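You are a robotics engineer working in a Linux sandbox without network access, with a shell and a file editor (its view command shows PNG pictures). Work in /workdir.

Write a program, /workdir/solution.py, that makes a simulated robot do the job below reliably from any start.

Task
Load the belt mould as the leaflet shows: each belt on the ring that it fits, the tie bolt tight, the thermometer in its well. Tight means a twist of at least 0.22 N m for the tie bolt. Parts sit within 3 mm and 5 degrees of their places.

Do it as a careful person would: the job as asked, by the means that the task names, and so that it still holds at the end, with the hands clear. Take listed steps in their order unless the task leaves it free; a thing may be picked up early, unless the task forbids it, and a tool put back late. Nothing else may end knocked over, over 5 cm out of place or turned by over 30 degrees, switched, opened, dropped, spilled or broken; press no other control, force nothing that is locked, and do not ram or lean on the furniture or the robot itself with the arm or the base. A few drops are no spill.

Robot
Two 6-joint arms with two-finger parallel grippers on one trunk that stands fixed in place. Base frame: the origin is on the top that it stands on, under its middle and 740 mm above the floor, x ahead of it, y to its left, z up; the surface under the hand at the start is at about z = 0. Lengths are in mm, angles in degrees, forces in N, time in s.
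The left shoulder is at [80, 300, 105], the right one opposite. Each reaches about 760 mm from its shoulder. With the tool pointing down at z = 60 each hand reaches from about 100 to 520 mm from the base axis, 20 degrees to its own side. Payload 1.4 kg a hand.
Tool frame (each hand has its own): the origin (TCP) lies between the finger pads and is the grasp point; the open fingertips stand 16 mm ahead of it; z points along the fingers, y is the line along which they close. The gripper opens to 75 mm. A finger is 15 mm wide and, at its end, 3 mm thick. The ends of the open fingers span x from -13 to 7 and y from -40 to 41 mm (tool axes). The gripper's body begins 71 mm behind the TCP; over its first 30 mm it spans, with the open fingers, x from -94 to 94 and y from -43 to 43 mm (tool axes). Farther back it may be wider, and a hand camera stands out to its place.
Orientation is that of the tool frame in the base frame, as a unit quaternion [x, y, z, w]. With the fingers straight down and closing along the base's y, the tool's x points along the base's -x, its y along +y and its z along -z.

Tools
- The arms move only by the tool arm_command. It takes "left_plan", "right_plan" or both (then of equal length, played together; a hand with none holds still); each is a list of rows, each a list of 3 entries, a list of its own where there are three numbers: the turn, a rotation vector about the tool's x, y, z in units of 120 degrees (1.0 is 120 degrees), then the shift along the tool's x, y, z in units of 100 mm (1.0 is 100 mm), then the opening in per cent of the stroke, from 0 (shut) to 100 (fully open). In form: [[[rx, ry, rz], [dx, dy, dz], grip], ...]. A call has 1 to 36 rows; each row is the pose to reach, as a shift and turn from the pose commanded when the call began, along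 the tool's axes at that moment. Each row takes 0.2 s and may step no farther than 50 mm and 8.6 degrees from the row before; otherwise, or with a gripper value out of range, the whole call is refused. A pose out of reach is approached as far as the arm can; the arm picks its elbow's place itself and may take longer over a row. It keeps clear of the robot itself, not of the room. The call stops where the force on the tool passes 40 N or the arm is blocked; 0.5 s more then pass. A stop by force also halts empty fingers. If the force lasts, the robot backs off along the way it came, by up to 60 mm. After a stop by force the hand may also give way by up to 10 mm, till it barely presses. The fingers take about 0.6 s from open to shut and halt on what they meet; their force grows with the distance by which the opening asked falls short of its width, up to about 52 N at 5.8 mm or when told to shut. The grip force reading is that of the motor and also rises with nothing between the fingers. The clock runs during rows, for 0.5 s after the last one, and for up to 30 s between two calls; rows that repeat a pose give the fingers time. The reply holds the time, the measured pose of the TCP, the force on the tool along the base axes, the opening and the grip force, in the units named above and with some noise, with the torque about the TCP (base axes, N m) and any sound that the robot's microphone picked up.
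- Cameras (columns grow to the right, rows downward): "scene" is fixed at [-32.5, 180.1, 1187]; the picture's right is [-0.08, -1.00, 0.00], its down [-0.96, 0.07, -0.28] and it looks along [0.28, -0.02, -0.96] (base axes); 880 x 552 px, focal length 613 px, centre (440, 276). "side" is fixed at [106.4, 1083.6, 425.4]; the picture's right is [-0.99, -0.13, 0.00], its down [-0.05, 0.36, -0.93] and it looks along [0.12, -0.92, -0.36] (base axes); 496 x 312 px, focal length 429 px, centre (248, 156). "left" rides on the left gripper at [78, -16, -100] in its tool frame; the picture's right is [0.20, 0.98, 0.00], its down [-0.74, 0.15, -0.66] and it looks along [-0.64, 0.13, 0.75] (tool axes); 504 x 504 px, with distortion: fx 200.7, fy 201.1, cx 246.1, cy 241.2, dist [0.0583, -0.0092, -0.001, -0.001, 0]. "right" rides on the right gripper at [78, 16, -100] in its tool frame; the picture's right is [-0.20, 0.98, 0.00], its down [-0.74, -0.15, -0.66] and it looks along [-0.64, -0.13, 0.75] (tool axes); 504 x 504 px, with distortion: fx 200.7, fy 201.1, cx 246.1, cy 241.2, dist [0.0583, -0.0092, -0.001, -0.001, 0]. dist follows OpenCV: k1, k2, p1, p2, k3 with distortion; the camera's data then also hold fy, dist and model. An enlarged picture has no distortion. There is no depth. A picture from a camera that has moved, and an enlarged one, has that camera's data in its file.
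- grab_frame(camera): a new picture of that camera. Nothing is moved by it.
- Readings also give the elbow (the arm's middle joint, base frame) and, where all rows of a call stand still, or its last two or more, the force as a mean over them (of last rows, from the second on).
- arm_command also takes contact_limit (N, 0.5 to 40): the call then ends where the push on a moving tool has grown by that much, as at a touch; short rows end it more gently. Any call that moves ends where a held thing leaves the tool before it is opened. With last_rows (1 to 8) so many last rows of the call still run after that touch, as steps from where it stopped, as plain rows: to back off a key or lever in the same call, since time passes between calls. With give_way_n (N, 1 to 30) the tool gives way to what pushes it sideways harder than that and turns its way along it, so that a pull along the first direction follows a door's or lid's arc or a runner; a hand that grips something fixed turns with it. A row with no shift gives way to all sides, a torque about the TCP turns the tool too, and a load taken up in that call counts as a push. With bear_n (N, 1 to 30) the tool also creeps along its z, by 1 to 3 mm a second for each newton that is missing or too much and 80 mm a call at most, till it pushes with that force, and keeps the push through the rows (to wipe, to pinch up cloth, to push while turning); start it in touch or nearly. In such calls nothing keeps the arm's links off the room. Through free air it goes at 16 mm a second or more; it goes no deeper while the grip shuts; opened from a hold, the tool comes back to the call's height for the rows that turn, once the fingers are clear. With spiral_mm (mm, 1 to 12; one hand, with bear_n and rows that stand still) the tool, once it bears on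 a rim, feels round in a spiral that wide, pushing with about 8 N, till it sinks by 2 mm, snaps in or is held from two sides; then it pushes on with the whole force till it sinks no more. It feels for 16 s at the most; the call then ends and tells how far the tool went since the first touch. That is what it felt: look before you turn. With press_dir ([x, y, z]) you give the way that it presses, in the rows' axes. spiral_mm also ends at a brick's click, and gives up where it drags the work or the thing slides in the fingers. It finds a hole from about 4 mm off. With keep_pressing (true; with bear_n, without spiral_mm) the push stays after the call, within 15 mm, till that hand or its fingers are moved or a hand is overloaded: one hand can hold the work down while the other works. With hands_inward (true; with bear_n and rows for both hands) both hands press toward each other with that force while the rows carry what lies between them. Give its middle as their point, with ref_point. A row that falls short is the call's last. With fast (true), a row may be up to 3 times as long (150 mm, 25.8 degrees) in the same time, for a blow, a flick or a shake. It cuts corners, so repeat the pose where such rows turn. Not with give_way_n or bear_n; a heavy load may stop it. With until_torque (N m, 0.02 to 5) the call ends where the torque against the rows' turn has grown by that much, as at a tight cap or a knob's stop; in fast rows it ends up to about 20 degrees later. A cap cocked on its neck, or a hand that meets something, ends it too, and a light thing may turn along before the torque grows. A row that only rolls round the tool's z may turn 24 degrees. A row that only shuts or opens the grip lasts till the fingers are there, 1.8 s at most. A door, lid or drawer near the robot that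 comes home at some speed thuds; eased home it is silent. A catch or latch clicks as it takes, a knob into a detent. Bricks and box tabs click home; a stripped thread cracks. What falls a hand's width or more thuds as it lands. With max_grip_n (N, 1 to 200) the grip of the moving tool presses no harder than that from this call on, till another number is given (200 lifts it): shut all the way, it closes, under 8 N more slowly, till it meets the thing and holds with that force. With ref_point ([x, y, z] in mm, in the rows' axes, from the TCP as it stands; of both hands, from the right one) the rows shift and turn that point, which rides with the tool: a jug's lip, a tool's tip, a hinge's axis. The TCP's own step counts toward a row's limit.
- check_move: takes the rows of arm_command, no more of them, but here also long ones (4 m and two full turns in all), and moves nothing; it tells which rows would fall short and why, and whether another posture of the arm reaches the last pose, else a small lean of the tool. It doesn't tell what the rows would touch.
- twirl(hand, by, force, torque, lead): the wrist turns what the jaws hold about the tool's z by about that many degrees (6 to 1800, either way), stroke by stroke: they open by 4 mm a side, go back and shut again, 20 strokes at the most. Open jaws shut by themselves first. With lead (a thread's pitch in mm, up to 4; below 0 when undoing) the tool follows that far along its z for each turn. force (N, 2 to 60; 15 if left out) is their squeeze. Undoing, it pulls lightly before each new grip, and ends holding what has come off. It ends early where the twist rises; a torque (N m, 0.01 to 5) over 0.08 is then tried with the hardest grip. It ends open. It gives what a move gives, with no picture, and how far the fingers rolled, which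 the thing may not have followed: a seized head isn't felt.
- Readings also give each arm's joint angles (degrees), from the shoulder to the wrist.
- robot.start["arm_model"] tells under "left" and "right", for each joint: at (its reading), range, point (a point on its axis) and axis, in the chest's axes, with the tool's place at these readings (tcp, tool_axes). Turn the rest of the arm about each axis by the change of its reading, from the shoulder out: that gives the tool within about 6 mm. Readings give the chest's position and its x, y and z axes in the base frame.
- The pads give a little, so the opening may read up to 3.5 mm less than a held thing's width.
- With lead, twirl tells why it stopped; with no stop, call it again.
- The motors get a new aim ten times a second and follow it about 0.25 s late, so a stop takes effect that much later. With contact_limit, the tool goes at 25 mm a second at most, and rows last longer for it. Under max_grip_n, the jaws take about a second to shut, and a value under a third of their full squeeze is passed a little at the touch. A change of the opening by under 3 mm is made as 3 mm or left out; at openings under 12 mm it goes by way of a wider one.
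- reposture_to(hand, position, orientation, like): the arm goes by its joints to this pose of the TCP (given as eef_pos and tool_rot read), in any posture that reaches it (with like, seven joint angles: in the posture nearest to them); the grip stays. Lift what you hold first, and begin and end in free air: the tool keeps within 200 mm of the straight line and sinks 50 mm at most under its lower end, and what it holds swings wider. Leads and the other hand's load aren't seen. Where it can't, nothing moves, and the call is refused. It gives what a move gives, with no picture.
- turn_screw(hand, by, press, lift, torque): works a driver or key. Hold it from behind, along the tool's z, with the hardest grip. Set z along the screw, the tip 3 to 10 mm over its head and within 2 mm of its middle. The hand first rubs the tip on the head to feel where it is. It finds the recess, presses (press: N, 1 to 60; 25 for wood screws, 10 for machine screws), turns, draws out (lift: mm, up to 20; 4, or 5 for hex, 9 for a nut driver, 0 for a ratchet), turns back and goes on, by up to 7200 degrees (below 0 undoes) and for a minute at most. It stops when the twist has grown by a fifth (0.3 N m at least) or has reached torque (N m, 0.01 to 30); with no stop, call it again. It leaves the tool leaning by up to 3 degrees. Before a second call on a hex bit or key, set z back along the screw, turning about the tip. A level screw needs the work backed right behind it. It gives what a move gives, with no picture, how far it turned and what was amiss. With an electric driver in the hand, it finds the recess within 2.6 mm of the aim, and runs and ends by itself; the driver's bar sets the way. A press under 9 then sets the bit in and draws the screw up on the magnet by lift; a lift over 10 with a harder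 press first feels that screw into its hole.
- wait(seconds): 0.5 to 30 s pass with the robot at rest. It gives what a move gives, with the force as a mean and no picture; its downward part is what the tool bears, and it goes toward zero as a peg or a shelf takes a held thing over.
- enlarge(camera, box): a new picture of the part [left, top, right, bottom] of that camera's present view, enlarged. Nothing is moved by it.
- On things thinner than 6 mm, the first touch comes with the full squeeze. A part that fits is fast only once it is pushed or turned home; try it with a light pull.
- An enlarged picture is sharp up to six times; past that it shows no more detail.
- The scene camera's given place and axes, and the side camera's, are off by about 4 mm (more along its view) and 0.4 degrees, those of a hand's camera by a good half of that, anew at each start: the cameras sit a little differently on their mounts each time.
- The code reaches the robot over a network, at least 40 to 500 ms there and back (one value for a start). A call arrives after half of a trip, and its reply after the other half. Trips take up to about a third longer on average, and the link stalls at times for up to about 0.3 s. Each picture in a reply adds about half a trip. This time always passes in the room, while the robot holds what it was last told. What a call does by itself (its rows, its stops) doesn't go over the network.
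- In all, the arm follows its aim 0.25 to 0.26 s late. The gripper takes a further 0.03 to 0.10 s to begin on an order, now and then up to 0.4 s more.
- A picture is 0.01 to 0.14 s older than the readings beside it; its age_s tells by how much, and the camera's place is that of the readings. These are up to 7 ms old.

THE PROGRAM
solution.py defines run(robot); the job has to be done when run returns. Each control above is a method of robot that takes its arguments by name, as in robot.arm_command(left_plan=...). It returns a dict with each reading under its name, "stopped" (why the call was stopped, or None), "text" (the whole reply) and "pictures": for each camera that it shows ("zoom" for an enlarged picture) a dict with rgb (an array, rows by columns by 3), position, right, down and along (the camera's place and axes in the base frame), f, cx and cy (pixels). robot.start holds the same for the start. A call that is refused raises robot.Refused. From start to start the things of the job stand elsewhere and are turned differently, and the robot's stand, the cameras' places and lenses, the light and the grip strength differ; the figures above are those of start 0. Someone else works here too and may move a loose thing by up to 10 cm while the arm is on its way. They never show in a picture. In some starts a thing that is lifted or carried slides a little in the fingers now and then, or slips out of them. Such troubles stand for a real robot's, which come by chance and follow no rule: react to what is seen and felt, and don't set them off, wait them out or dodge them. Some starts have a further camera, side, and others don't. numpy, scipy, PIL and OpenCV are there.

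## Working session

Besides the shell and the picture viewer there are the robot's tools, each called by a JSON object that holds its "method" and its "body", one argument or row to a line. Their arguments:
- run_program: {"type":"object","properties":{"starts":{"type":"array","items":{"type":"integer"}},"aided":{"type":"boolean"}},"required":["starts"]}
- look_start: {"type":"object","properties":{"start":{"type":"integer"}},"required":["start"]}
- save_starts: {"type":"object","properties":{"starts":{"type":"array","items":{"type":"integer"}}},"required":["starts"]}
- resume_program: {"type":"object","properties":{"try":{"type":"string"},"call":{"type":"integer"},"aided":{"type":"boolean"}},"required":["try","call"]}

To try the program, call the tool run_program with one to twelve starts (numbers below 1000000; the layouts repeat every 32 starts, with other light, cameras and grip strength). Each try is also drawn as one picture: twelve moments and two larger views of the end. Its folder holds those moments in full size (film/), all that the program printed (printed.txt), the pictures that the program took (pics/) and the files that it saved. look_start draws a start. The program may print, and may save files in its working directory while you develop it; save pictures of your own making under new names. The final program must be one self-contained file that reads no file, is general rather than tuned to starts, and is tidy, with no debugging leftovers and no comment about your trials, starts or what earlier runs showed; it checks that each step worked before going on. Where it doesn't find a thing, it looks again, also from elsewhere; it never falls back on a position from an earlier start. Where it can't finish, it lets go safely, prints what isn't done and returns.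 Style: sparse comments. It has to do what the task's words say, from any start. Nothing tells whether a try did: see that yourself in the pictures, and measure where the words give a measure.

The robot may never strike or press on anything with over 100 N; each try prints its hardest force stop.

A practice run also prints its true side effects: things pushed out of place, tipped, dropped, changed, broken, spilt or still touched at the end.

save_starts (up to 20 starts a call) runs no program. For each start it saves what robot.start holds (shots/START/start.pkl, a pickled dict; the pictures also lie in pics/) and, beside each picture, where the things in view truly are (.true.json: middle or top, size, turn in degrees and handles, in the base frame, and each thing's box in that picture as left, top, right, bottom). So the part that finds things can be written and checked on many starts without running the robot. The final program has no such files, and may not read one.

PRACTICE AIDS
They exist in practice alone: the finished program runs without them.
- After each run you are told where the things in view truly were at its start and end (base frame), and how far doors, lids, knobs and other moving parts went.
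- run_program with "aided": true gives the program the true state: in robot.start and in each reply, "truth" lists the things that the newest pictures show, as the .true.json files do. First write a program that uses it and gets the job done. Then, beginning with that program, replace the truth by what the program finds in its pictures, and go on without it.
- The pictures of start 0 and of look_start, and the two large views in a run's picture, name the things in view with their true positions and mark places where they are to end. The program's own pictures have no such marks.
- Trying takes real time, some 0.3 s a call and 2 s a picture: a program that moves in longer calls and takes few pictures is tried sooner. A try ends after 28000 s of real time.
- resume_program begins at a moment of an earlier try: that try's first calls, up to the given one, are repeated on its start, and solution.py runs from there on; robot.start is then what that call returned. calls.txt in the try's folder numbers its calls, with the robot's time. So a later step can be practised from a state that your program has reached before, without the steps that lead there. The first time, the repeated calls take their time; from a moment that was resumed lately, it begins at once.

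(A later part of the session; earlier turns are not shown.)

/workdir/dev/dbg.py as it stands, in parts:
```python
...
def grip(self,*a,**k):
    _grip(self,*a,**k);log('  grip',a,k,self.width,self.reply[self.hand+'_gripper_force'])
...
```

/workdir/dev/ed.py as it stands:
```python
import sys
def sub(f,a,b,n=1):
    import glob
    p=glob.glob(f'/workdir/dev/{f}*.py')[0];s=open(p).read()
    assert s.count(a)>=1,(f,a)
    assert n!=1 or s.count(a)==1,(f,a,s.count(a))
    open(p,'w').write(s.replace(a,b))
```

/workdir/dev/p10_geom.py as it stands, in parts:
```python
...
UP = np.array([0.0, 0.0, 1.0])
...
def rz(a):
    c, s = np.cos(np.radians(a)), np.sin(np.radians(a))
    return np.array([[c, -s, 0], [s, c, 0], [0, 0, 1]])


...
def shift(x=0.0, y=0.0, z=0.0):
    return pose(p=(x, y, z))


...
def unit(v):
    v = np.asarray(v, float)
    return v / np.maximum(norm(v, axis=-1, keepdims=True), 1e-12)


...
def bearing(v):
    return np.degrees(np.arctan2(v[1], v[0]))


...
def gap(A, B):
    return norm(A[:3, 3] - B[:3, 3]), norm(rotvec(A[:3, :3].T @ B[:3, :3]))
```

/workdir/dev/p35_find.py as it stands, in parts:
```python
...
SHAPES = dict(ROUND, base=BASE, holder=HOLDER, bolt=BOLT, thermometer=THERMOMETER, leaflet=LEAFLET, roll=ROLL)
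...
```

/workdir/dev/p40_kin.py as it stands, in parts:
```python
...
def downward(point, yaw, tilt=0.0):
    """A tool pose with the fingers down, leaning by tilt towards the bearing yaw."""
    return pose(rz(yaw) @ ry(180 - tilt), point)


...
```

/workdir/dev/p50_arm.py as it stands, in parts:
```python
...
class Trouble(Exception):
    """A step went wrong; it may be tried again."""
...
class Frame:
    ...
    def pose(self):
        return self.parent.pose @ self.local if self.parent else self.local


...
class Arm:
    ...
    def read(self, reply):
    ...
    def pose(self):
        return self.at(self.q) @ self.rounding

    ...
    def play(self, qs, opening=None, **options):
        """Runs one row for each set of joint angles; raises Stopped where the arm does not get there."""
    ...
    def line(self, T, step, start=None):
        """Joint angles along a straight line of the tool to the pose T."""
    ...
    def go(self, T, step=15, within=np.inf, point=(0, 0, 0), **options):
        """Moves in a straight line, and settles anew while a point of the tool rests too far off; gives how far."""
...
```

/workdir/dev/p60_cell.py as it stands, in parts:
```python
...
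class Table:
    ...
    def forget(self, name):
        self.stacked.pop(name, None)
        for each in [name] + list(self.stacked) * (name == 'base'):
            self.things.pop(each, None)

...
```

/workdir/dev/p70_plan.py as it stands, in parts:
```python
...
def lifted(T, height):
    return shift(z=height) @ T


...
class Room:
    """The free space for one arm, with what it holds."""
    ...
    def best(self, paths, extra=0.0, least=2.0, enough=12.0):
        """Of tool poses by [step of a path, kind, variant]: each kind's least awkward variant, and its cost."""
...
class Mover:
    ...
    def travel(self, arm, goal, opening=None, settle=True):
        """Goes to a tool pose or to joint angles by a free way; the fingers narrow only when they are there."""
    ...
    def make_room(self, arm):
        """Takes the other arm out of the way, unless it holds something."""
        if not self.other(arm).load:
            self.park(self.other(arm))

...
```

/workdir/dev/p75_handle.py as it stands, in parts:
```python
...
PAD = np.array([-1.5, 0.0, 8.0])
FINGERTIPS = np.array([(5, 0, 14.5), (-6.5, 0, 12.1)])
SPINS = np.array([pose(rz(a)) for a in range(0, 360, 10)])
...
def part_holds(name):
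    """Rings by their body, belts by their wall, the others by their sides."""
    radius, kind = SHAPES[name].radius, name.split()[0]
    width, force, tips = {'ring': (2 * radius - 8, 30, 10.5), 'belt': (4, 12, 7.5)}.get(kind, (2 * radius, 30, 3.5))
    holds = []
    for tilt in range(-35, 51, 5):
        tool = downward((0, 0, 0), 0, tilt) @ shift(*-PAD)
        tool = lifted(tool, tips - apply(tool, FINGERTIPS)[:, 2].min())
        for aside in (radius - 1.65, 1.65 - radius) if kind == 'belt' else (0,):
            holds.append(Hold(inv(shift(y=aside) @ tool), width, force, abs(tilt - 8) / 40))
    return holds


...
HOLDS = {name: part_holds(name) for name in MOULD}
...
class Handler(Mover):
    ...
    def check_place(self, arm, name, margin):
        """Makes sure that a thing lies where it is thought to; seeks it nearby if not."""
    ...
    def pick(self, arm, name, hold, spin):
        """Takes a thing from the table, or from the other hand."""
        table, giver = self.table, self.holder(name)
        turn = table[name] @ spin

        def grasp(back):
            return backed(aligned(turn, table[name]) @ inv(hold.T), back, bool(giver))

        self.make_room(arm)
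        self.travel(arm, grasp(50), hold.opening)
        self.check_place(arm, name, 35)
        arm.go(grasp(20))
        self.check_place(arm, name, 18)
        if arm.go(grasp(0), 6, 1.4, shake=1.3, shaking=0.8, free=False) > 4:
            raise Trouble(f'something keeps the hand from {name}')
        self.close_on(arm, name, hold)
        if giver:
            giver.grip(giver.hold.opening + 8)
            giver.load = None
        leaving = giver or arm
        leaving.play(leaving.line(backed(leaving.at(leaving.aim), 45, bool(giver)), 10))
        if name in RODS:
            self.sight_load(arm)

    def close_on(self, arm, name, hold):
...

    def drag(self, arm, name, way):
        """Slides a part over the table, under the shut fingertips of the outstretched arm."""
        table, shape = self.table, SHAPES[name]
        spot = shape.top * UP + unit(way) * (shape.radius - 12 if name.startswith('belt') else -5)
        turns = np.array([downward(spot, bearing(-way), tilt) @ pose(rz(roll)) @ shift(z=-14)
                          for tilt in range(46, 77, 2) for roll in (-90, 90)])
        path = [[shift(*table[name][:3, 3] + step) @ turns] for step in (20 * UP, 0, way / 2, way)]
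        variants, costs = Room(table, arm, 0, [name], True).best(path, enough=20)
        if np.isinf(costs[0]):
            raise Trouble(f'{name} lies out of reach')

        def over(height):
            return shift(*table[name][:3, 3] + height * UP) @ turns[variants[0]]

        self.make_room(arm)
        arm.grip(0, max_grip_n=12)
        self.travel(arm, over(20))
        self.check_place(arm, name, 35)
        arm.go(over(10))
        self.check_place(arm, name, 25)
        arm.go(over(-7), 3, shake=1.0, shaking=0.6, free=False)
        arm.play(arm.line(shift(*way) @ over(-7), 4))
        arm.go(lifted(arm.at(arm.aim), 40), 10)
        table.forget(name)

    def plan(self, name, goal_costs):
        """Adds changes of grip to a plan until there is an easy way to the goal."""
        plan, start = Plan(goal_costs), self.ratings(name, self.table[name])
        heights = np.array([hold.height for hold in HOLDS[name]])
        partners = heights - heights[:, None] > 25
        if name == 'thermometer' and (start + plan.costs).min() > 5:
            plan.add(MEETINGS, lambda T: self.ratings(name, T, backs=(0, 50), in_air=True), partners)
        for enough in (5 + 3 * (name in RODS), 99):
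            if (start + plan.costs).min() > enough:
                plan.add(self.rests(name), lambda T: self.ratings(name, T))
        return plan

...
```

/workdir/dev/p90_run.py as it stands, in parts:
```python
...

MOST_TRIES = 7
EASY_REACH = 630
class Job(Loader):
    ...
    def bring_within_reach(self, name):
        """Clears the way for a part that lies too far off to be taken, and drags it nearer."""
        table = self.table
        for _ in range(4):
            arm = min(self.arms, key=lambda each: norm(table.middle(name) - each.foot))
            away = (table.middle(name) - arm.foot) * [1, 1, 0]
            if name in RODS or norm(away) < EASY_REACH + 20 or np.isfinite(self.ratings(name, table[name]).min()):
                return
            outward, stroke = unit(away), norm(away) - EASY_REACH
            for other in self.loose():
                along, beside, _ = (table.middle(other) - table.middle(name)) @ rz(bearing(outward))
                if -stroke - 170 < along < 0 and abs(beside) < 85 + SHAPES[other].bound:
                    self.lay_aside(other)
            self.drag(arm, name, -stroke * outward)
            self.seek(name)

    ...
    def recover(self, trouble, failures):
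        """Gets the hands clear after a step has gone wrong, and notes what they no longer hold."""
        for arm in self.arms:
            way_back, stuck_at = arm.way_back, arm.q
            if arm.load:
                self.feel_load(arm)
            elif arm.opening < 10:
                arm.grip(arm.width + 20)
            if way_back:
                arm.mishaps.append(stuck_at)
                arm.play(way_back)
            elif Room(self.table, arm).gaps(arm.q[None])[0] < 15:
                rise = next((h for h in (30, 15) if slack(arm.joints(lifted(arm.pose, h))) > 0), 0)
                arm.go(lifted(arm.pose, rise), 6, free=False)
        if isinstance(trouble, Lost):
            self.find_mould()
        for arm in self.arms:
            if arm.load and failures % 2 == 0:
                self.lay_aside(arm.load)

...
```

```bash
cd /workdir/dev && python - <<'E'
from ed import sub
import re
sub('p75',"FINGERTIPS = np.array([(5, 0, 14.5), (-6.5, 0, 12.1)])","FINGERTIPS = np.array([(5, 0, 14.5), (-13, 0, 14.5)])")
sub('p75',"(2 * radius - 8, 30, 10.5)","(2 * radius - 8, 30, 11.5)")
sub('p75','''        if arm.go(grasp(0), 6, 1.4, shake=1.3, shaking=0.8, free=False) > 4:
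            raise Trouble(f'something keeps the hand from {name}')
        self.close_on(arm, name, hold)
''','''        try:
            if arm.go(grasp(0), 6, 1.4, shake=1.3, shaking=0.8, free=False) > 4:
                raise Trouble(f'something keeps the hand from {name}')
            self.close_on(arm, name, hold)
        except Trouble:
            for other in HOLDS[name]:
                other.cost += 2 * (gap(other.T, hold.T) < (8, 12))
            raise
''')
sub('p75',"2 * (gap(other.T, hold.T) < (8, 12))","2 * np.less(gap(other.T, hold.T), (15, 12)).all()")
s=open('p75_handle.py').read()
a=s.index('    def drag(');b=s.index('    def plan(')
s=s[:a]+'''    def drag(self, arm, name, way):
        """Slides a part over the table, under the shut fingertips of the outstretched arm."""
        table, shape = self.table, SHAPES[name]
        tilts, rolls, leads = np.array(np.meshgrid(range(46, 77, 2), (-90, 90), (0, 3, 6, 9, 12))).reshape(3, -1)
        spots = np.outer(leads - (shape.radius - 3) * name.startswith('belt'), -unit(way)) + (shape.top - 2) * UP

        def poses(step, steeper=0):
            return np.array([downward(table[name][:3, 3] + spot + step, bearing(-way), tilt - steeper)
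                             @ pose(rz(roll)) @ shift(z=-14) for tilt, roll, spot in zip(tilts, rolls, spots)])

        def path():
            steps = np.array([poses(22 * UP), poses(0), poses(way, 10)])
            room = Room(table, arm, 0, [name], True)
            variants, costs = room.best(steps[:, None], tilts / 30 - leads / 10, enough=16)
            if np.isinf(costs[0]):
                raise Trouble(f'{name} lies out of reach')
            return steps[:, variants[0]]

        self.make_room(arm)
        arm.grip(0, max_grip_n=12)
        self.travel(arm, path()[0])
        self.check_place(arm, name, 35)
        above, touch, end = path()
        arm.go(above)
        arm.go(lifted(touch, -11), 3, shake=1.0, shaking=0.6, free=False)
        arm.play(arm.line(lifted(end, -15), 0.8))
        arm.go(lifted(end, 30), 10)
        table.forget(name)

'''+s[b:]
open('p75_handle.py','w').write(s)
sub('p90','''        for _ in range(4):
            arm = min''','''        for _ in range(8):
            arm = min''')
sub('p90',"self.drag(arm, name, -stroke * outward)","self.drag(arm, name, -min(stroke, 70) * outward)")
sub('p90',"MOST_TRIES = 7","MOST_TRIES = 10")
sub('p90',"failures % 2 == 0","failures % 3 == 0")
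E
cd .. && ./mk e20
```

```text
(no output)
```

{"method": "run_program", "body": {
  "starts": [57,89,121],
  "aided": true
}}

```text
start 57: the program ran to its end; ended at 548 s after 178 calls; force stops 0; side effects: none; picture: runs/035_start57/film.png
truly, at the start (base frame, mm): largest mould ring middle [348.0, 377.0, 13.0], turned -59.0 degrees; uncured belt middle [252.0, 161.0, 6.0], turned -156.0 degrees; large mould ring middle [615.0, 499.0, 13.0], turned 122.0 degrees; uncured belt middle [379.0, -279.0, 6.0], turned 120.0 degrees; medium mould ring middle [508.0, 323.0, 13.0], turned -64.0 degrees; uncured belt middle [473.0, -210.0, 6.0], turned 79.0 degrees; small mould ring middle [518.0, 149.0, 13.0], turned -176.0 degrees; uncured belt middle [121.0, -1.0, 6.0], turned -30.0 degrees; smallest mould ring middle [823.0, 298.0, 13.0], turned 26.0 degrees; uncured belt middle [188.0, -31.0, 6.0], turned -143.0 degrees; mould cover middle [698.0, 274.0, 10.0], turned 136.0 degrees; thrust collar middle [609.0, 170.0, 8.0], turned -61.0 degrees; dial thermometer middle [288.0, -18.0, 34.0], turned 114.0 degrees; tie bolt middle [371.0, -238.0, 12.0], turned 97.0 degrees; mould base middle [428.0, 209.0, 24.0], turned -135.0 degrees; bolt holder middle [301.0, -131.0, 45.0], turned -135.0 degrees
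truly, at the end (base frame, mm): largest mould ring middle [348.0, 377.0, 13.0], turned -59.0 degrees; uncured belt middle [252.0, 161.0, 6.0], turned -156.0 degrees; large mould ring middle [615.0, 499.0, 13.0], turned 122.0 degrees; uncured belt middle [379.0, -279.0, 6.0], turned 120.0 degrees; medium mould ring middle [508.0, 323.0, 13.0], turned -64.0 degrees; uncured belt middle [473.0, -210.0, 6.0], turned 79.0 degrees; small mould ring middle [518.0, 149.0, 13.0], turned -176.0 degrees; uncured belt middle [121.0, -1.0, 6.0], turned -30.0 degrees; smallest mould ring middle [829.0, 299.0, 13.0], turned 25.0 degrees; uncured belt middle [188.0, -31.0, 6.0], turned -143.0 degrees; mould cover middle [280.0, 60.0, 10.0], turned 86.0 degrees; thrust collar middle [609.0, 170.0, 8.0], turned -61.0 degrees; dial thermometer middle [288.0, -18.0, 34.0], turned 114.0 degrees; tie bolt middle [371.0, -238.0, 12.0], turned 97.0 degrees; medium box of flat belts middle [1071.0, 343.0, 50.0], turned -132.0 degrees; leaflet middle [684.0, -18.0, 133.0], turned -133.0 degrees
left arm cannot reach
ring 36 was not where it had been seen

start 89: the program ran to its end; ended at 444 s after 163 calls; force stops 0; side effects: none; picture: runs/035_start89/film.png
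truly, at the start (base frame, mm): largest mould ring middle [348.0, 377.0, 13.0], turned -59.0 degrees; uncured belt middle [252.0, 161.0, 6.0], turned -156.0 degrees; large mould ring middle [615.0, 499.0, 13.0], turned 122.0 degrees; uncured belt middle [379.0, -279.0, 6.0], turned 120.0 degrees; medium mould ring middle [508.0, 323.0, 13.0], turned -64.0 degrees; uncured belt middle [473.0, -210.0, 6.0], turned 79.0 degrees; small mould ring middle [518.0, 149.0, 13.0], turned -176.0 degrees; uncured belt middle [121.0, -1.0, 6.0], turned -30.0 degrees; smallest mould ring middle [823.0, 298.0, 13.0], turned 26.0 degrees; uncured belt middle [188.0, -31.0, 6.0], turned -143.0 degrees; mould cover middle [698.0, 274.0, 10.0], turned 136.0 degrees; thrust collar middle [609.0, 170.0, 8.0], turned -61.0 degrees; dial thermometer middle [288.0, -18.0, 34.0], turned 114.0 degrees; tie bolt middle [371.0, -238.0, 12.0], turned 97.0 degrees; mould base middle [428.0, 209.0, 24.0], turned -135.0 degrees; bolt holder middle [301.0, -131.0, 45.0], turned -135.0 degrees
truly, at the end (base frame, mm): largest mould ring middle [348.0, 377.0, 13.0], turned -59.0 degrees; uncured belt middle [252.0, 161.0, 6.0], turned -156.0 degrees; large mould ring middle [615.0, 499.0, 13.0], turned 122.0 degrees; uncured belt middle [379.0, -279.0, 6.0], turned 120.0 degrees; medium mould ring middle [508.0, 323.0, 13.0], turned -64.0 degrees; uncured belt middle [473.0, -210.0, 6.0], turned 79.0 degrees; small mould ring middle [518.0, 149.0, 13.0], turned -176.0 degrees; uncured belt middle [121.0, -1.0, 6.0], turned -30.0 degrees; smallest mould ring middle [825.0, 297.0, 13.0], turned 25.0 degrees; uncured belt middle [188.0, -31.0, 6.0], turned -143.0 degrees; mould cover middle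 [279.0, 60.0, 10.0], turned 91.0 degrees; thrust collar middle [609.0, 170.0, 8.0], turned -61.0 degrees; dial thermometer middle [288.0, -18.0, 34.0], turned 114.0 degrees; tie bolt middle [371.0, -238.0, 12.0], turned 97.0 degrees; medium box of flat belts middle [1071.0, 343.0, 50.0], turned -132.0 degrees; leaflet middle [684.0, -18.0, 133.0], turned -133.0 degrees
ring 36 was not where it had been seen
left arm: held back

start 121: the program ran to its end; ended at 506 s after 177 calls; force stops 0; side effects: none; picture: runs/035_start121/film.png
truly, at the start (base frame, mm): largest mould ring middle [348.0, 377.0, 13.0], turned -59.0 degrees; uncured belt middle [252.0, 161.0, 6.0], turned -156.0 degrees; large mould ring middle [615.0, 499.0, 13.0], turned 122.0 degrees; uncured belt middle [379.0, -279.0, 6.0], turned 120.0 degrees; medium mould ring middle [508.0, 323.0, 13.0], turned -64.0 degrees; uncured belt middle [473.0, -210.0, 6.0], turned 79.0 degrees; small mould ring middle [518.0, 149.0, 13.0], turned -176.0 degrees; uncured belt middle [121.0, -1.0, 6.0], turned -30.0 degrees; smallest mould ring middle [823.0, 298.0, 13.0], turned 26.0 degrees; uncured belt middle [188.0, -31.0, 6.0], turned -143.0 degrees; mould cover middle [698.0, 274.0, 10.0], turned 136.0 degrees; thrust collar middle [609.0, 170.0, 8.0], turned -61.0 degrees; dial thermometer middle [288.0, -18.0, 34.0], turned 114.0 degrees; tie bolt middle [371.0, -238.0, 12.0], turned 97.0 degrees; mould base middle [428.0, 209.0, 24.0], turned -135.0 degrees; bolt holder middle [301.0, -131.0, 45.0], turned -135.0 degrees
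truly, at the end (base frame, mm): largest mould ring middle [348.0, 377.0, 13.0], turned -59.0 degrees; uncured belt middle [252.0, 161.0, 6.0], turned -156.0 degrees; large mould ring middle [615.0, 499.0, 13.0], turned 122.0 degrees; uncured belt middle [379.0, -279.0, 6.0], turned 120.0 degrees; medium mould ring middle [508.0, 323.0, 13.0], turned -64.0 degrees; uncured belt middle [473.0, -210.0, 6.0], turned 79.0 degrees; small mould ring middle [518.0, 149.0, 13.0], turned -176.0 degrees; uncured belt middle [121.0, -1.0, 6.0], turned -30.0 degrees; smallest mould ring middle [815.0, 297.0, 13.0], turned 22.0 degrees; uncured belt middle [188.0, -31.0, 6.0], turned -143.0 degrees; mould cover middle [278.0, 60.0, 10.0], turned 86.0 degrees; thrust collar middle [609.0, 170.0, 8.0], turned -61.0 degrees; dial thermometer middle [288.0, -18.0, 34.0], turned 114.0 degrees; tie bolt middle [371.0, -238.0, 12.0], turned 97.0 degrees; medium box of flat belts middle [1071.0, 343.0, 50.0], turned -132.0 degrees; leaflet middle [684.0, -18.0, 133.0], turned -133.0 degrees
left arm cannot reach
ring 36 was not where it had been seen
```

```bash
cd /workdir; ls; wc -l dev/p*.py; cat mk
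```

```text
__pycache__
dev
lg
m.png
m2.png
mk
mont.py
pics
runs
shots
solution.py
start0
summ.py
vv
    93 dev/p10_geom.py
   192 dev/p20_shapes.py
   312 dev/p30_view.py
   182 dev/p35_find.py
   108 dev/p40_kin.py
   252 dev/p50_arm.py
   212 dev/p60_cell.py
   219 dev/p70_plan.py
   314 dev/p75_handle.py
    78 dev/p80_job.py
   159 dev/p85_rods.py
   160 dev/p90_run.py
  2281 total
#!/bin/bash
cd /workdir; if [ -z "$1" ]; then cat dev/p[0-9]*.py > solution.py; else cat dev/p[0-9]*.py dev/dbg.py dev/$1.py > solution.py; fi; python -m pyflakes solution.py 2>/dev/null | head; python -m py_compile solution.py
```

```bash
cd /workdir; cat dev/p75*.py
```

```text
# ---------------------------------------------------------------- taking and leaving things

PAD = np.array([-1.5, 0.0, 8.0])
FINGERTIPS = np.array([(5, 0, 14.5), (-13, 0, 14.5)])
SPINS = np.array([pose(rz(a)) for a in range(0, 360, 10)])


class Hold:
    """A way to hold a thing: its pose T in the tool frame, and the width between the pads."""

    def __init__(self, T, width, force, cost=0.0):
        self.T, self.width, self.force, self.cost = T, width, force, cost
        self.opening = min(width + 12, STROKE)
        self.height = apply(inv(T), PAD)[2]


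def part_holds(name):
    """Rings by their body, belts by their wall, the others by their sides."""
    radius, kind = SHAPES[name].radius, name.split()[0]
    width, force, tips = {'ring': (2 * radius - 8, 30, 11.5), 'belt': (4, 12, 7.5)}.get(kind, (2 * radius, 30, 3.5))
    holds = []
    for tilt in range(-35, 51, 5):
        tool = downward((0, 0, 0), 0, tilt) @ shift(*-PAD)
        tool = lifted(tool, tips - apply(tool, FINGERTIPS)[:, 2].min())
        for aside in (radius - 1.65, 1.65 - radius) if kind == 'belt' else (0,):
            holds.append(Hold(inv(shift(y=aside) @ tool), width, force, abs(tilt - 8) / 40))
    return holds


def rod_holds(shape, height, width, slants, cost):
    """Holds across the axis at a height; slant is the angle from the fingers to the rod's tip."""
    outline = np.vstack([beads((6, 0, 14), (6, 0, -70), 29), beads((-6, 0, 12), (-78, 0, -71), 37)])
    hand = np.vstack([outline + [0, width / 2 + 2.5, 0], beads((-90, 0, -60), (90, 0, -80), 40)])
    poses = [shift(*PAD) @ pose(ry(180 + slant)) @ shift(z=-height) for slant in slants]
    return [Hold(T, width, 35, cost + (slant < 0) / 2) for T, slant in zip(poses, slants)
            if shape.distance(apply(inv(T), hand)).min() > 2]


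def both_ways(*span):
    return [sign * slant for slant in range(*span) for sign in (1, -1)]


HOLDS = {name: part_holds(name) for name in MOULD}
HOLDS['bolt'] = [hold for height, width, cost in ((120, 8, 0), (108, 8, 0.3), (80, 8, 0.6), (162, 38, 2))
                 for hold in rod_holds(BOLT, height, width, both_ways(54, 125, 10), cost)]
HOLDS['thermometer'] = (rod_holds(THERMOMETER, 62, 38, range(-50, 111, 10), 0)
                        + rod_holds(THERMOMETER, 22, 3.8, both_ways(90, 181, 15), 0)
                        + rod_holds(THERMOMETER, 34, 3.8, both_ways(75, 121, 15), 0.5))
RESTS = {'bolt': [pose(rz(yaw)) @ lying(85, 11.5, 5.5) for yaw in range(0, 360, 30)],
         'thermometer': [ON_DIAL] + [pose(rz(yaw)) @ lying(34, 12, 17) for yaw in range(0, 360, 45)]}
MEETINGS = [pose(rz(yaw) @ ry(90), (x, 0, z)) @ shift(z=-40)
            for x, z in ((230, 200), (330, 230), (400, 300)) for yaw in (-115, -90, -65, 65, 90, 115)]


def backed(T, distance, in_air=False):
    """Tool poses drawn back from a grasp: along the fingers, or as nearly upwards as the pads allow."""
    way = -T[..., :3, 2] if in_air else unit(UP - T[..., 2:3, 1] * T[..., :3, 1])
    T = T.copy()
    T[..., :3, 3] += distance * way
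    return T


def aligned(R, T):
    """The pose with the origin and axis of T whose spin about that axis is nearest to the turn R."""
    return pose(swing(R[:3, 2], T[:3, 2]) @ R[:3, :3], T[:3, 3])


class Plan:
    """For each hand and hold of a thing: what it costs to get it to its goal, and where to take it first."""

    def __init__(self, costs):
        self.costs, self.stations = costs, {}

    def add(self, stations, stances, partners=None):
        """Allows for a change of grip at each station: on the table or, between partner holds, in the air."""
        before = self.costs.copy()
        for T in stations:
            here = stances(T)
            onward = here + before
            onward = onward.min() if partners is None else np.where(partners, onward[::-1, None], np.inf).min(2)
            for key in zip(*np.nonzero(here + onward + 1 < self.costs)):
                self.stations[key] = T, partners is not None
            self.costs = np.minimum(self.costs, here + onward + 1)


class Handler(Mover):
    """Picks things up, hands them over and sets them down."""

    def holder(self, name):
        return next((arm for arm in self.arms if arm.load == name), None)

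    def stances(self, arm, name, T, holds, backs=(0, 20, 50), but=(), in_air=False, alone=True):
        """For each hold of a thing at the pose T: the best spin about its axis, and the cost."""
        poses = T @ SPINS @ inv([hold.T for hold in holds])[:, None]
        openings = np.array([hold.opening for hold in holds])
        askew = np.abs(poses[..., 2, 1]) * (0 if in_air else 3)
        spins, costs = np.zeros(len(holds), int), np.zeros(len(holds))
        for opening in set(openings):
            i = openings == opening
            room = Room(self.table, arm, opening, [name, *but], alone)
            spins[i], costs[i] = room.best([backed(poses[i], back, in_air) for back in backs], askew[i])
        return SPINS[spins], costs + [hold.cost / 2 for hold in holds]

    def ratings(self, name, T, **options):
        return np.array([self.stances(arm, name, T, HOLDS[name], **options)[1] for arm in self.arms])

    def rests(self, name, attitudes=None):
        """Poses in which a thing may be left on the table, with room round it and near both arms."""
        table, shape = self.table, SHAPES[name]
        spots = apply(table['base'], np.mgrid[-330:331:30, -150:181:30, 0:1].reshape(3, -1).T)
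        solids = table.solids([name]) + [(MAST, np.eye(4))] + [(PEDESTAL, shift(*arm.foot)) for arm in self.arms]
        awkward = sum((norm(spots - arm.foot, axis=1) - 330) ** 2 for arm in self.arms) ** 0.5
        attitudes, rests = attitudes or RESTS.get(name, [np.eye(4)] * 3), []
        for T in attitudes:
            axis = apply(T, np.linspace(0, shape.top, 6)[:, None] * UP) * [1, 1, 0] + 6 * UP
            points = (spots[:, None] + axis).reshape(-1, 3)
            gaps = np.min([solid.distance(apply(inv(S), points)) for solid, S in solids], 0)
            gaps = gaps.reshape(len(spots), -1).min(1) - shape.radius
            best = np.argmin(awkward + 300 * shortfall(gaps, 60) + 3000 * shortfall(gaps, 20))
            rests.append(shift(*spots[best]) @ T)
            awkward = awkward + 150 / len(attitudes) * (norm(spots - spots[best], axis=1) < 70)
        return rests

    def check_place(self, arm, name, margin):
        """Makes sure that a thing lies where it is thought to; seeks it nearby if not."""
        table = self.table
        was = table.middle(name)
        view = table.close_up(arm.hand, was, SHAPES[name].bound + margin)
        if table.sight(view, name):
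            return
        if self.holder(name):
            self.sight_load(self.holder(name), view)
            return
        table.put(name, table[name], 6.0)
        if not table.sight(view, name, 0.6):
            had = table[name]
            table.forget(name)
            table.survey(table.wide(arm.hand), was[:2] - 170, was[:2] + 170)
            if name not in table.things:
                table.mirages.append((name, had))
            raise Trouble(f'{name} was not where it had been seen')

    def inspect(self, name, aside=0):
        """Has a near look at a thing that lies on the table."""
        point = self.table.middle(name)
        arm = min(self.arms, key=lambda each: self.vantage(each, point, 170, aside)[1])
        if self.behold(arm, point, 170, aside):
            self.check_place(arm, name, 45)

    def pick(self, arm, name, hold, spin):
        """Takes a thing from the table, or from the other hand."""
        table, giver = self.table, self.holder(name)
        turn = table[name] @ spin

        def grasp(back):
            return backed(aligned(turn, table[name]) @ inv(hold.T), back, bool(giver))

        self.make_room(arm)
        self.travel(arm, grasp(50), hold.opening)
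        self.check_place(arm, name, 35)
        arm.go(grasp(20))
        self.check_place(arm, name, 18)
        try:
            if arm.go(grasp(0), 6, 1.4, shake=1.3, shaking=0.8, free=False) > 4:
                raise Trouble(f'something keeps the hand from {name}')
            self.close_on(arm, name, hold)
        except Trouble:
            for other in HOLDS[name]:
                other.cost += 2 * np.less(gap(other.T, hold.T), (15, 12)).all()
            raise
        if giver:
            giver.grip(giver.hold.opening + 8)
            giver.load = None
        leaving = giver or arm
        leaving.play(leaving.line(backed(leaving.at(leaving.aim), 45, bool(giver)), 10))
        if name in RODS:
            self.sight_load(arm)

    def close_on(self, arm, name, hold):
        arm.grip(0, max_grip_n=hold.force)
        if not max(hold.width - 4.5, 1.0) < arm.width < hold.width + 2.5:
            arm.grip(hold.opening)
            raise Trouble(f'the grip on {name} failed')
        held = inv(arm.pose) @ self.table[name]
        held[1, 3] += hold.T[1, 3] - apply(held, hold.height * UP)[1]
        arm.load, arm.hold = name, hold
        self.doubt_hold(arm, held)

    def doubt_hold(self, arm, held=None, scale=1.0):
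        """Allows for the load having slid in the fingers."""
        held = self.table.things[arm.load].local if held is None else held
        free = freedom((1.5 * scale, 0.5, 1.5 * scale), (1.5, 2.5 * scale, 1.5))
        self.table.mount(arm.load, arm, held, free, PAD)

    def sight_load(self, arm, view=None):
        """Looks how a thing sits in the hand; tells whether it could be seen."""
        table = self.table
        view = view or table.close_up(arm.hand, table.middle(arm.load), SHAPES[arm.load].bound + 20)
        for scale, least in ((1, 0.55), (4, 0.6)):
            self.doubt_hold(arm, scale=scale)
            if table.sight(view, arm.load, least):
                return True
        self.doubt_hold(arm, scale=2)
        self.feel_load(arm)
        return False

    def feel_load(self, arm):
        name = arm.load
        arm.grip(0)
        if arm.width < max(arm.hold.width - 6, 1.0):
            arm.load = None
            self.table.forget(name)
            raise Trouble(f'{name} has slipped out of the hand')

    def bearer(self, arm, T, **options):
        """The spin about its axis in which a hand best brings its load to the pose T, as a turn of the load."""
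        held = copy(arm.hold)
        held.T = self.table.things[arm.load].local
        spins, costs = self.stances(arm, arm.load, T, [held], **options)
        if np.isinf(costs[0]):
            raise Trouble(f'{arm.hand} arm cannot bring {arm.load} to its place')
        return T @ spins[0] @ inv(held.T)

    def carrying(self, arm, turn, T):
        """The tool pose near a given turn that puts the load's origin and axis on those of T."""
        held = self.table.things[arm.load].local
        return aligned(turn @ held, T) @ inv(held)

    def release(self, arm, opening):
        arm.grip(opening)
        name, arm.load = arm.load, None
        self.table.put(name, self.table[name], 3.0)

    def set_down(self, arm, T):
        name, turn = arm.load, self.bearer(arm, T, backs=(2, 35))
        self.make_room(arm)
        self.travel(arm, backed(self.carrying(arm, turn, T), 25))
        spare = 0 if self.sight_load(arm) else 2
        arm.go(self.carrying(arm, turn, lifted(T, spare)), 5, 2.0, shake=1.3, shaking=0.8, free=False)
        self.release(arm, arm.hold.opening)
        self.table.put(name, T, 3.0)
        arm.go(backed(arm.at(arm.aim), 45), 10)
        self.check_place(arm, name, 30)

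    def drag(self, arm, name, way):
        """Slides a part over the table, under the shut fingertips of the outstretched arm."""
        table, shape = self.table, SHAPES[name]
        tilts, rolls, leads = np.array(np.meshgrid(range(46, 77, 2), (-90, 90), (0, 3, 6, 9, 12))).reshape(3, -1)
        spots = np.outer(leads - (shape.radius - 3) * name.startswith('belt'), -unit(way)) + (shape.top - 2) * UP

        def poses(step, steeper=0):
            return np.array([downward(table[name][:3, 3] + spot + step, bearing(-way), tilt - steeper)
                             @ pose(rz(roll)) @ shift(z=-14) for tilt, roll, spot in zip(tilts, rolls, spots)])

        def path():
            steps = np.array([poses(22 * UP), poses(0), poses(way, 10)])
            room = Room(table, arm, 0, [name], True)
            variants, costs = room.best(steps[:, None], tilts / 30 - leads / 10, enough=16)
            if np.isinf(costs[0]):
                raise Trouble(f'{name} lies out of reach')
            return steps[:, variants[0]]

        self.make_room(arm)
        arm.grip(0, max_grip_n=12)
        self.travel(arm, path()[0])
        self.check_place(arm, name, 35)
        above, touch, end = path()
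        arm.go(above)
        arm.go(lifted(touch, -11), 3, shake=1.0, shaking=0.6, free=False)
        arm.play(arm.line(lifted(end, -15), 0.8))
        arm.go(lifted(end, 30), 10)
        table.forget(name)

    def plan(self, name, goal_costs):
        """Adds changes of grip to a plan until there is an easy way to the goal."""
        plan, start = Plan(goal_costs), self.ratings(name, self.table[name])
        heights = np.array([hold.height for hold in HOLDS[name]])
        partners = heights - heights[:, None] > 25
        if name == 'thermometer' and (start + plan.costs).min() > 5:
            plan.add(MEETINGS, lambda T: self.ratings(name, T, backs=(0, 50), in_air=True), partners)
        for enough in (5 + 3 * (name in RODS), 99):
            if (start + plan.costs).min() > enough:
                plan.add(self.rests(name), lambda T: self.ratings(name, T))
        return plan

    def take(self, name, plan):
        """Takes a thing with the hand and hold that suit a plan best; gives their numbers."""
        giver = self.holder(name)
        ways = [self.stances(arm, name, self.table[name], HOLDS[name], in_air=bool(giver), alone=not giver)
                for arm in self.arms]
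        costs = plan.costs + [cost + (np.inf if arm is giver else 0) for arm, (_, cost) in zip(self.arms, ways)]
        a, h = np.unravel_index(costs.argmin(), costs.shape)
        if np.isinf(costs[a, h]):
            raise Trouble(f'no hand can take {name}')
        self.pick(self.arms[a], name, HOLDS[name][h], ways[a][0][h])
        return a, h

    def fetch(self, name, goal_costs):
        """Gets a thing into a hand that can bring it to its goal; gives that arm."""
        plan = self.plan(name, goal_costs)
        for _ in range(5):
            key = self.take(name, plan)
            arm = self.arms[key[0]]
            if key not in plan.stations:
                return arm
            T, in_air = plan.stations[key]
            if in_air:
                self.travel(arm, self.carrying(arm, self.bearer(arm, T, backs=(0, 50), in_air=True), T))
                self.sight_load(arm)
            else:
                self.set_down(arm, T)
        raise Trouble(f'{name} does not come within reach')
```

```bash
cd /workdir; cat dev/p90*.py
```

```text
# ---------------------------------------------------------------- the job

MOST_TRIES = 10
EASY_REACH = 630


class Job(Loader):
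    """Takes the steps in their order, and tries again where one goes wrong."""

    def __init__(self, table):
        super().__init__(table)
        self.tightened = False

    def steps_left(self):
        steps = [(self.stack, name) for name in MOULD] + [(self.insert, 'bolt'), (self.tighten, 'bolt'), (self.insert, 'thermometer')]
        return [(action, name) for action, name in steps
                if not (self.tightened if action == self.tighten else name in self.table.stacked)]

    def get_ready(self):
        self.look_from_above(NEEDED)
        if 'base' not in self.table.things:
            raise Trouble('the mould base is nowhere to be seen')
        for arm in self.arms:
            self.calibrate(arm)
        self.look_around([*MOULD, *RODS])
        for name in self.loose():
            self.bring_within_reach(name)

    def loose(self):
        return [name for name in [*RODS, *MOULD] if name in self.table.things and not self.table.things[name].parent]

    def seek(self, name):
        if name not in self.table.things:
            self.look_from_above([name])
            self.look_around([name])
        if name not in self.table.things:
            raise Trouble(f'{name} is nowhere to be seen')

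    def uncover(self, name):
        """Lays aside what lies on a thing, or keeps the hands from it."""
        table = self.table
        near = [other for other in self.loose() if 0 < norm(table.middle(other) - table.middle(name)) < 200]
        for other in near[:]:
            points = apply(inv(table[name]), load_balls(SHAPES[other], table[other])[:, :3])
            if other in RODS and name not in RODS and SHAPES[name].distance(points).min() < 9:
                self.lay_aside(other)
                near.remove(other)
        if np.isinf(self.ratings(name, table[name]).min()):
            self.inspect(name)
        for other in near:
            if np.isfinite(self.ratings(name, table[name]).min()):
                return
            if np.isfinite(self.ratings(name, table[name], but=[other]).min()):
                self.lay_aside(other)

    def bring_within_reach(self, name):
        """Clears the way for a part that lies too far off to be taken, and drags it nearer."""
        table = self.table
        for _ in range(8):
            arm = min(self.arms, key=lambda each: norm(table.middle(name) - each.foot))
            away = (table.middle(name) - arm.foot) * [1, 1, 0]
            if name in RODS or norm(away) < EASY_REACH + 20 or np.isfinite(self.ratings(name, table[name]).min()):
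                return
            outward, stroke = unit(away), norm(away) - EASY_REACH
            for other in self.loose():
                along, beside, _ = (table.middle(other) - table.middle(name)) @ rz(bearing(outward))
                if -stroke - 170 < along < 0 and abs(beside) < 85 + SHAPES[other].bound:
                    self.lay_aside(other)
            self.drag(arm, name, -min(stroke, 70) * outward)
            self.seek(name)

    def lay_aside(self, name):
        rests, arm = self.rests(name), self.holder(name)
        costs = np.array([self.ratings(name, T) for T in rests])
        if arm:
            a, h = self.arms.index(arm), HOLDS[name].index(arm.hold)
        else:
            a, h = self.take(name, Plan(costs.min(0)))
        if np.isfinite(costs[:, a, h]).any():
            return self.set_down(self.arms[a], rests[costs[:, a, h].argmin()])
        as_held = pose(self.table[name][:3, :3])
        balls = load_balls(SHAPES[name], as_held)
        self.set_down(self.arms[a], self.rests(name, [lifted(as_held, (balls[:, 3] - balls[:, 2]).max())])[0])

    def find_mould(self):
        """Finds the base anew, with all that sits on it."""
        table, was = self.table, self.table['base']
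        for posture in [None, *ASIDE]:
            for arm in self.arms * (posture is not None):
                self.park(arm, posture)
            table.forget('base')
            table.survey(table.overview('scene'))
            if 'base' in table.things:
                return
            table.put('base', was)
        raise Trouble('the mould base is nowhere to be seen')

    def recover(self, trouble, failures):
        """Gets the hands clear after a step has gone wrong, and notes what they no longer hold."""
        for arm in self.arms:
            way_back, stuck_at = arm.way_back, arm.q
            if arm.load:
                self.feel_load(arm)
            elif arm.opening < 10:
                arm.grip(arm.width + 20)
            if way_back:
                arm.mishaps.append(stuck_at)
                arm.play(way_back)
            elif Room(self.table, arm).gaps(arm.q[None])[0] < 15:
                rise = next((h for h in (30, 15) if slack(arm.joints(lifted(arm.pose, h))) > 0), 0)
                arm.go(lifted(arm.pose, rise), 6, free=False)
        if isinstance(trouble, Lost):
            self.find_mould()
        for arm in self.arms:
            if arm.load and failures % 3 == 0:
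                self.lay_aside(arm.load)

    def persist(self, action, *arguments):
        """Does something, and tries again where it goes wrong."""
        trouble = None
        for failures in range(MOST_TRIES):
            try:
                if trouble:
                    self.recover(trouble, failures)
                action(*arguments)
            except (Trouble, self.table.robot.Refused) as error:
                trouble = error
                print(error)
            else:
                for arm in self.arms:
                    arm.mishaps.clear()
                return True
        return False

    def take_step(self):
        action, name = self.steps_left()[0]
        self.seek(name)
        if name in self.loose():
            self.bring_within_reach(name)
            self.uncover(name)
        action(name)

    def clear_hands(self):
        for arm in self.arms:
            if arm.load:
                self.lay_aside(arm.load)
        for arm in self.arms:
            self.park(arm)


def run(robot):
    job = Job(Table(robot))
    going = job.persist(job.unfold) and job.persist(job.get_ready)
    while going and job.steps_left():
        going = job.persist(job.take_step)
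    job.persist(job.clear_hands)
    left = [f'{action.__name__} {name}' for action, name in job.steps_left()]
    print('Not done: ' + ', '.join(left) if left else 'The mould is loaded.')
```

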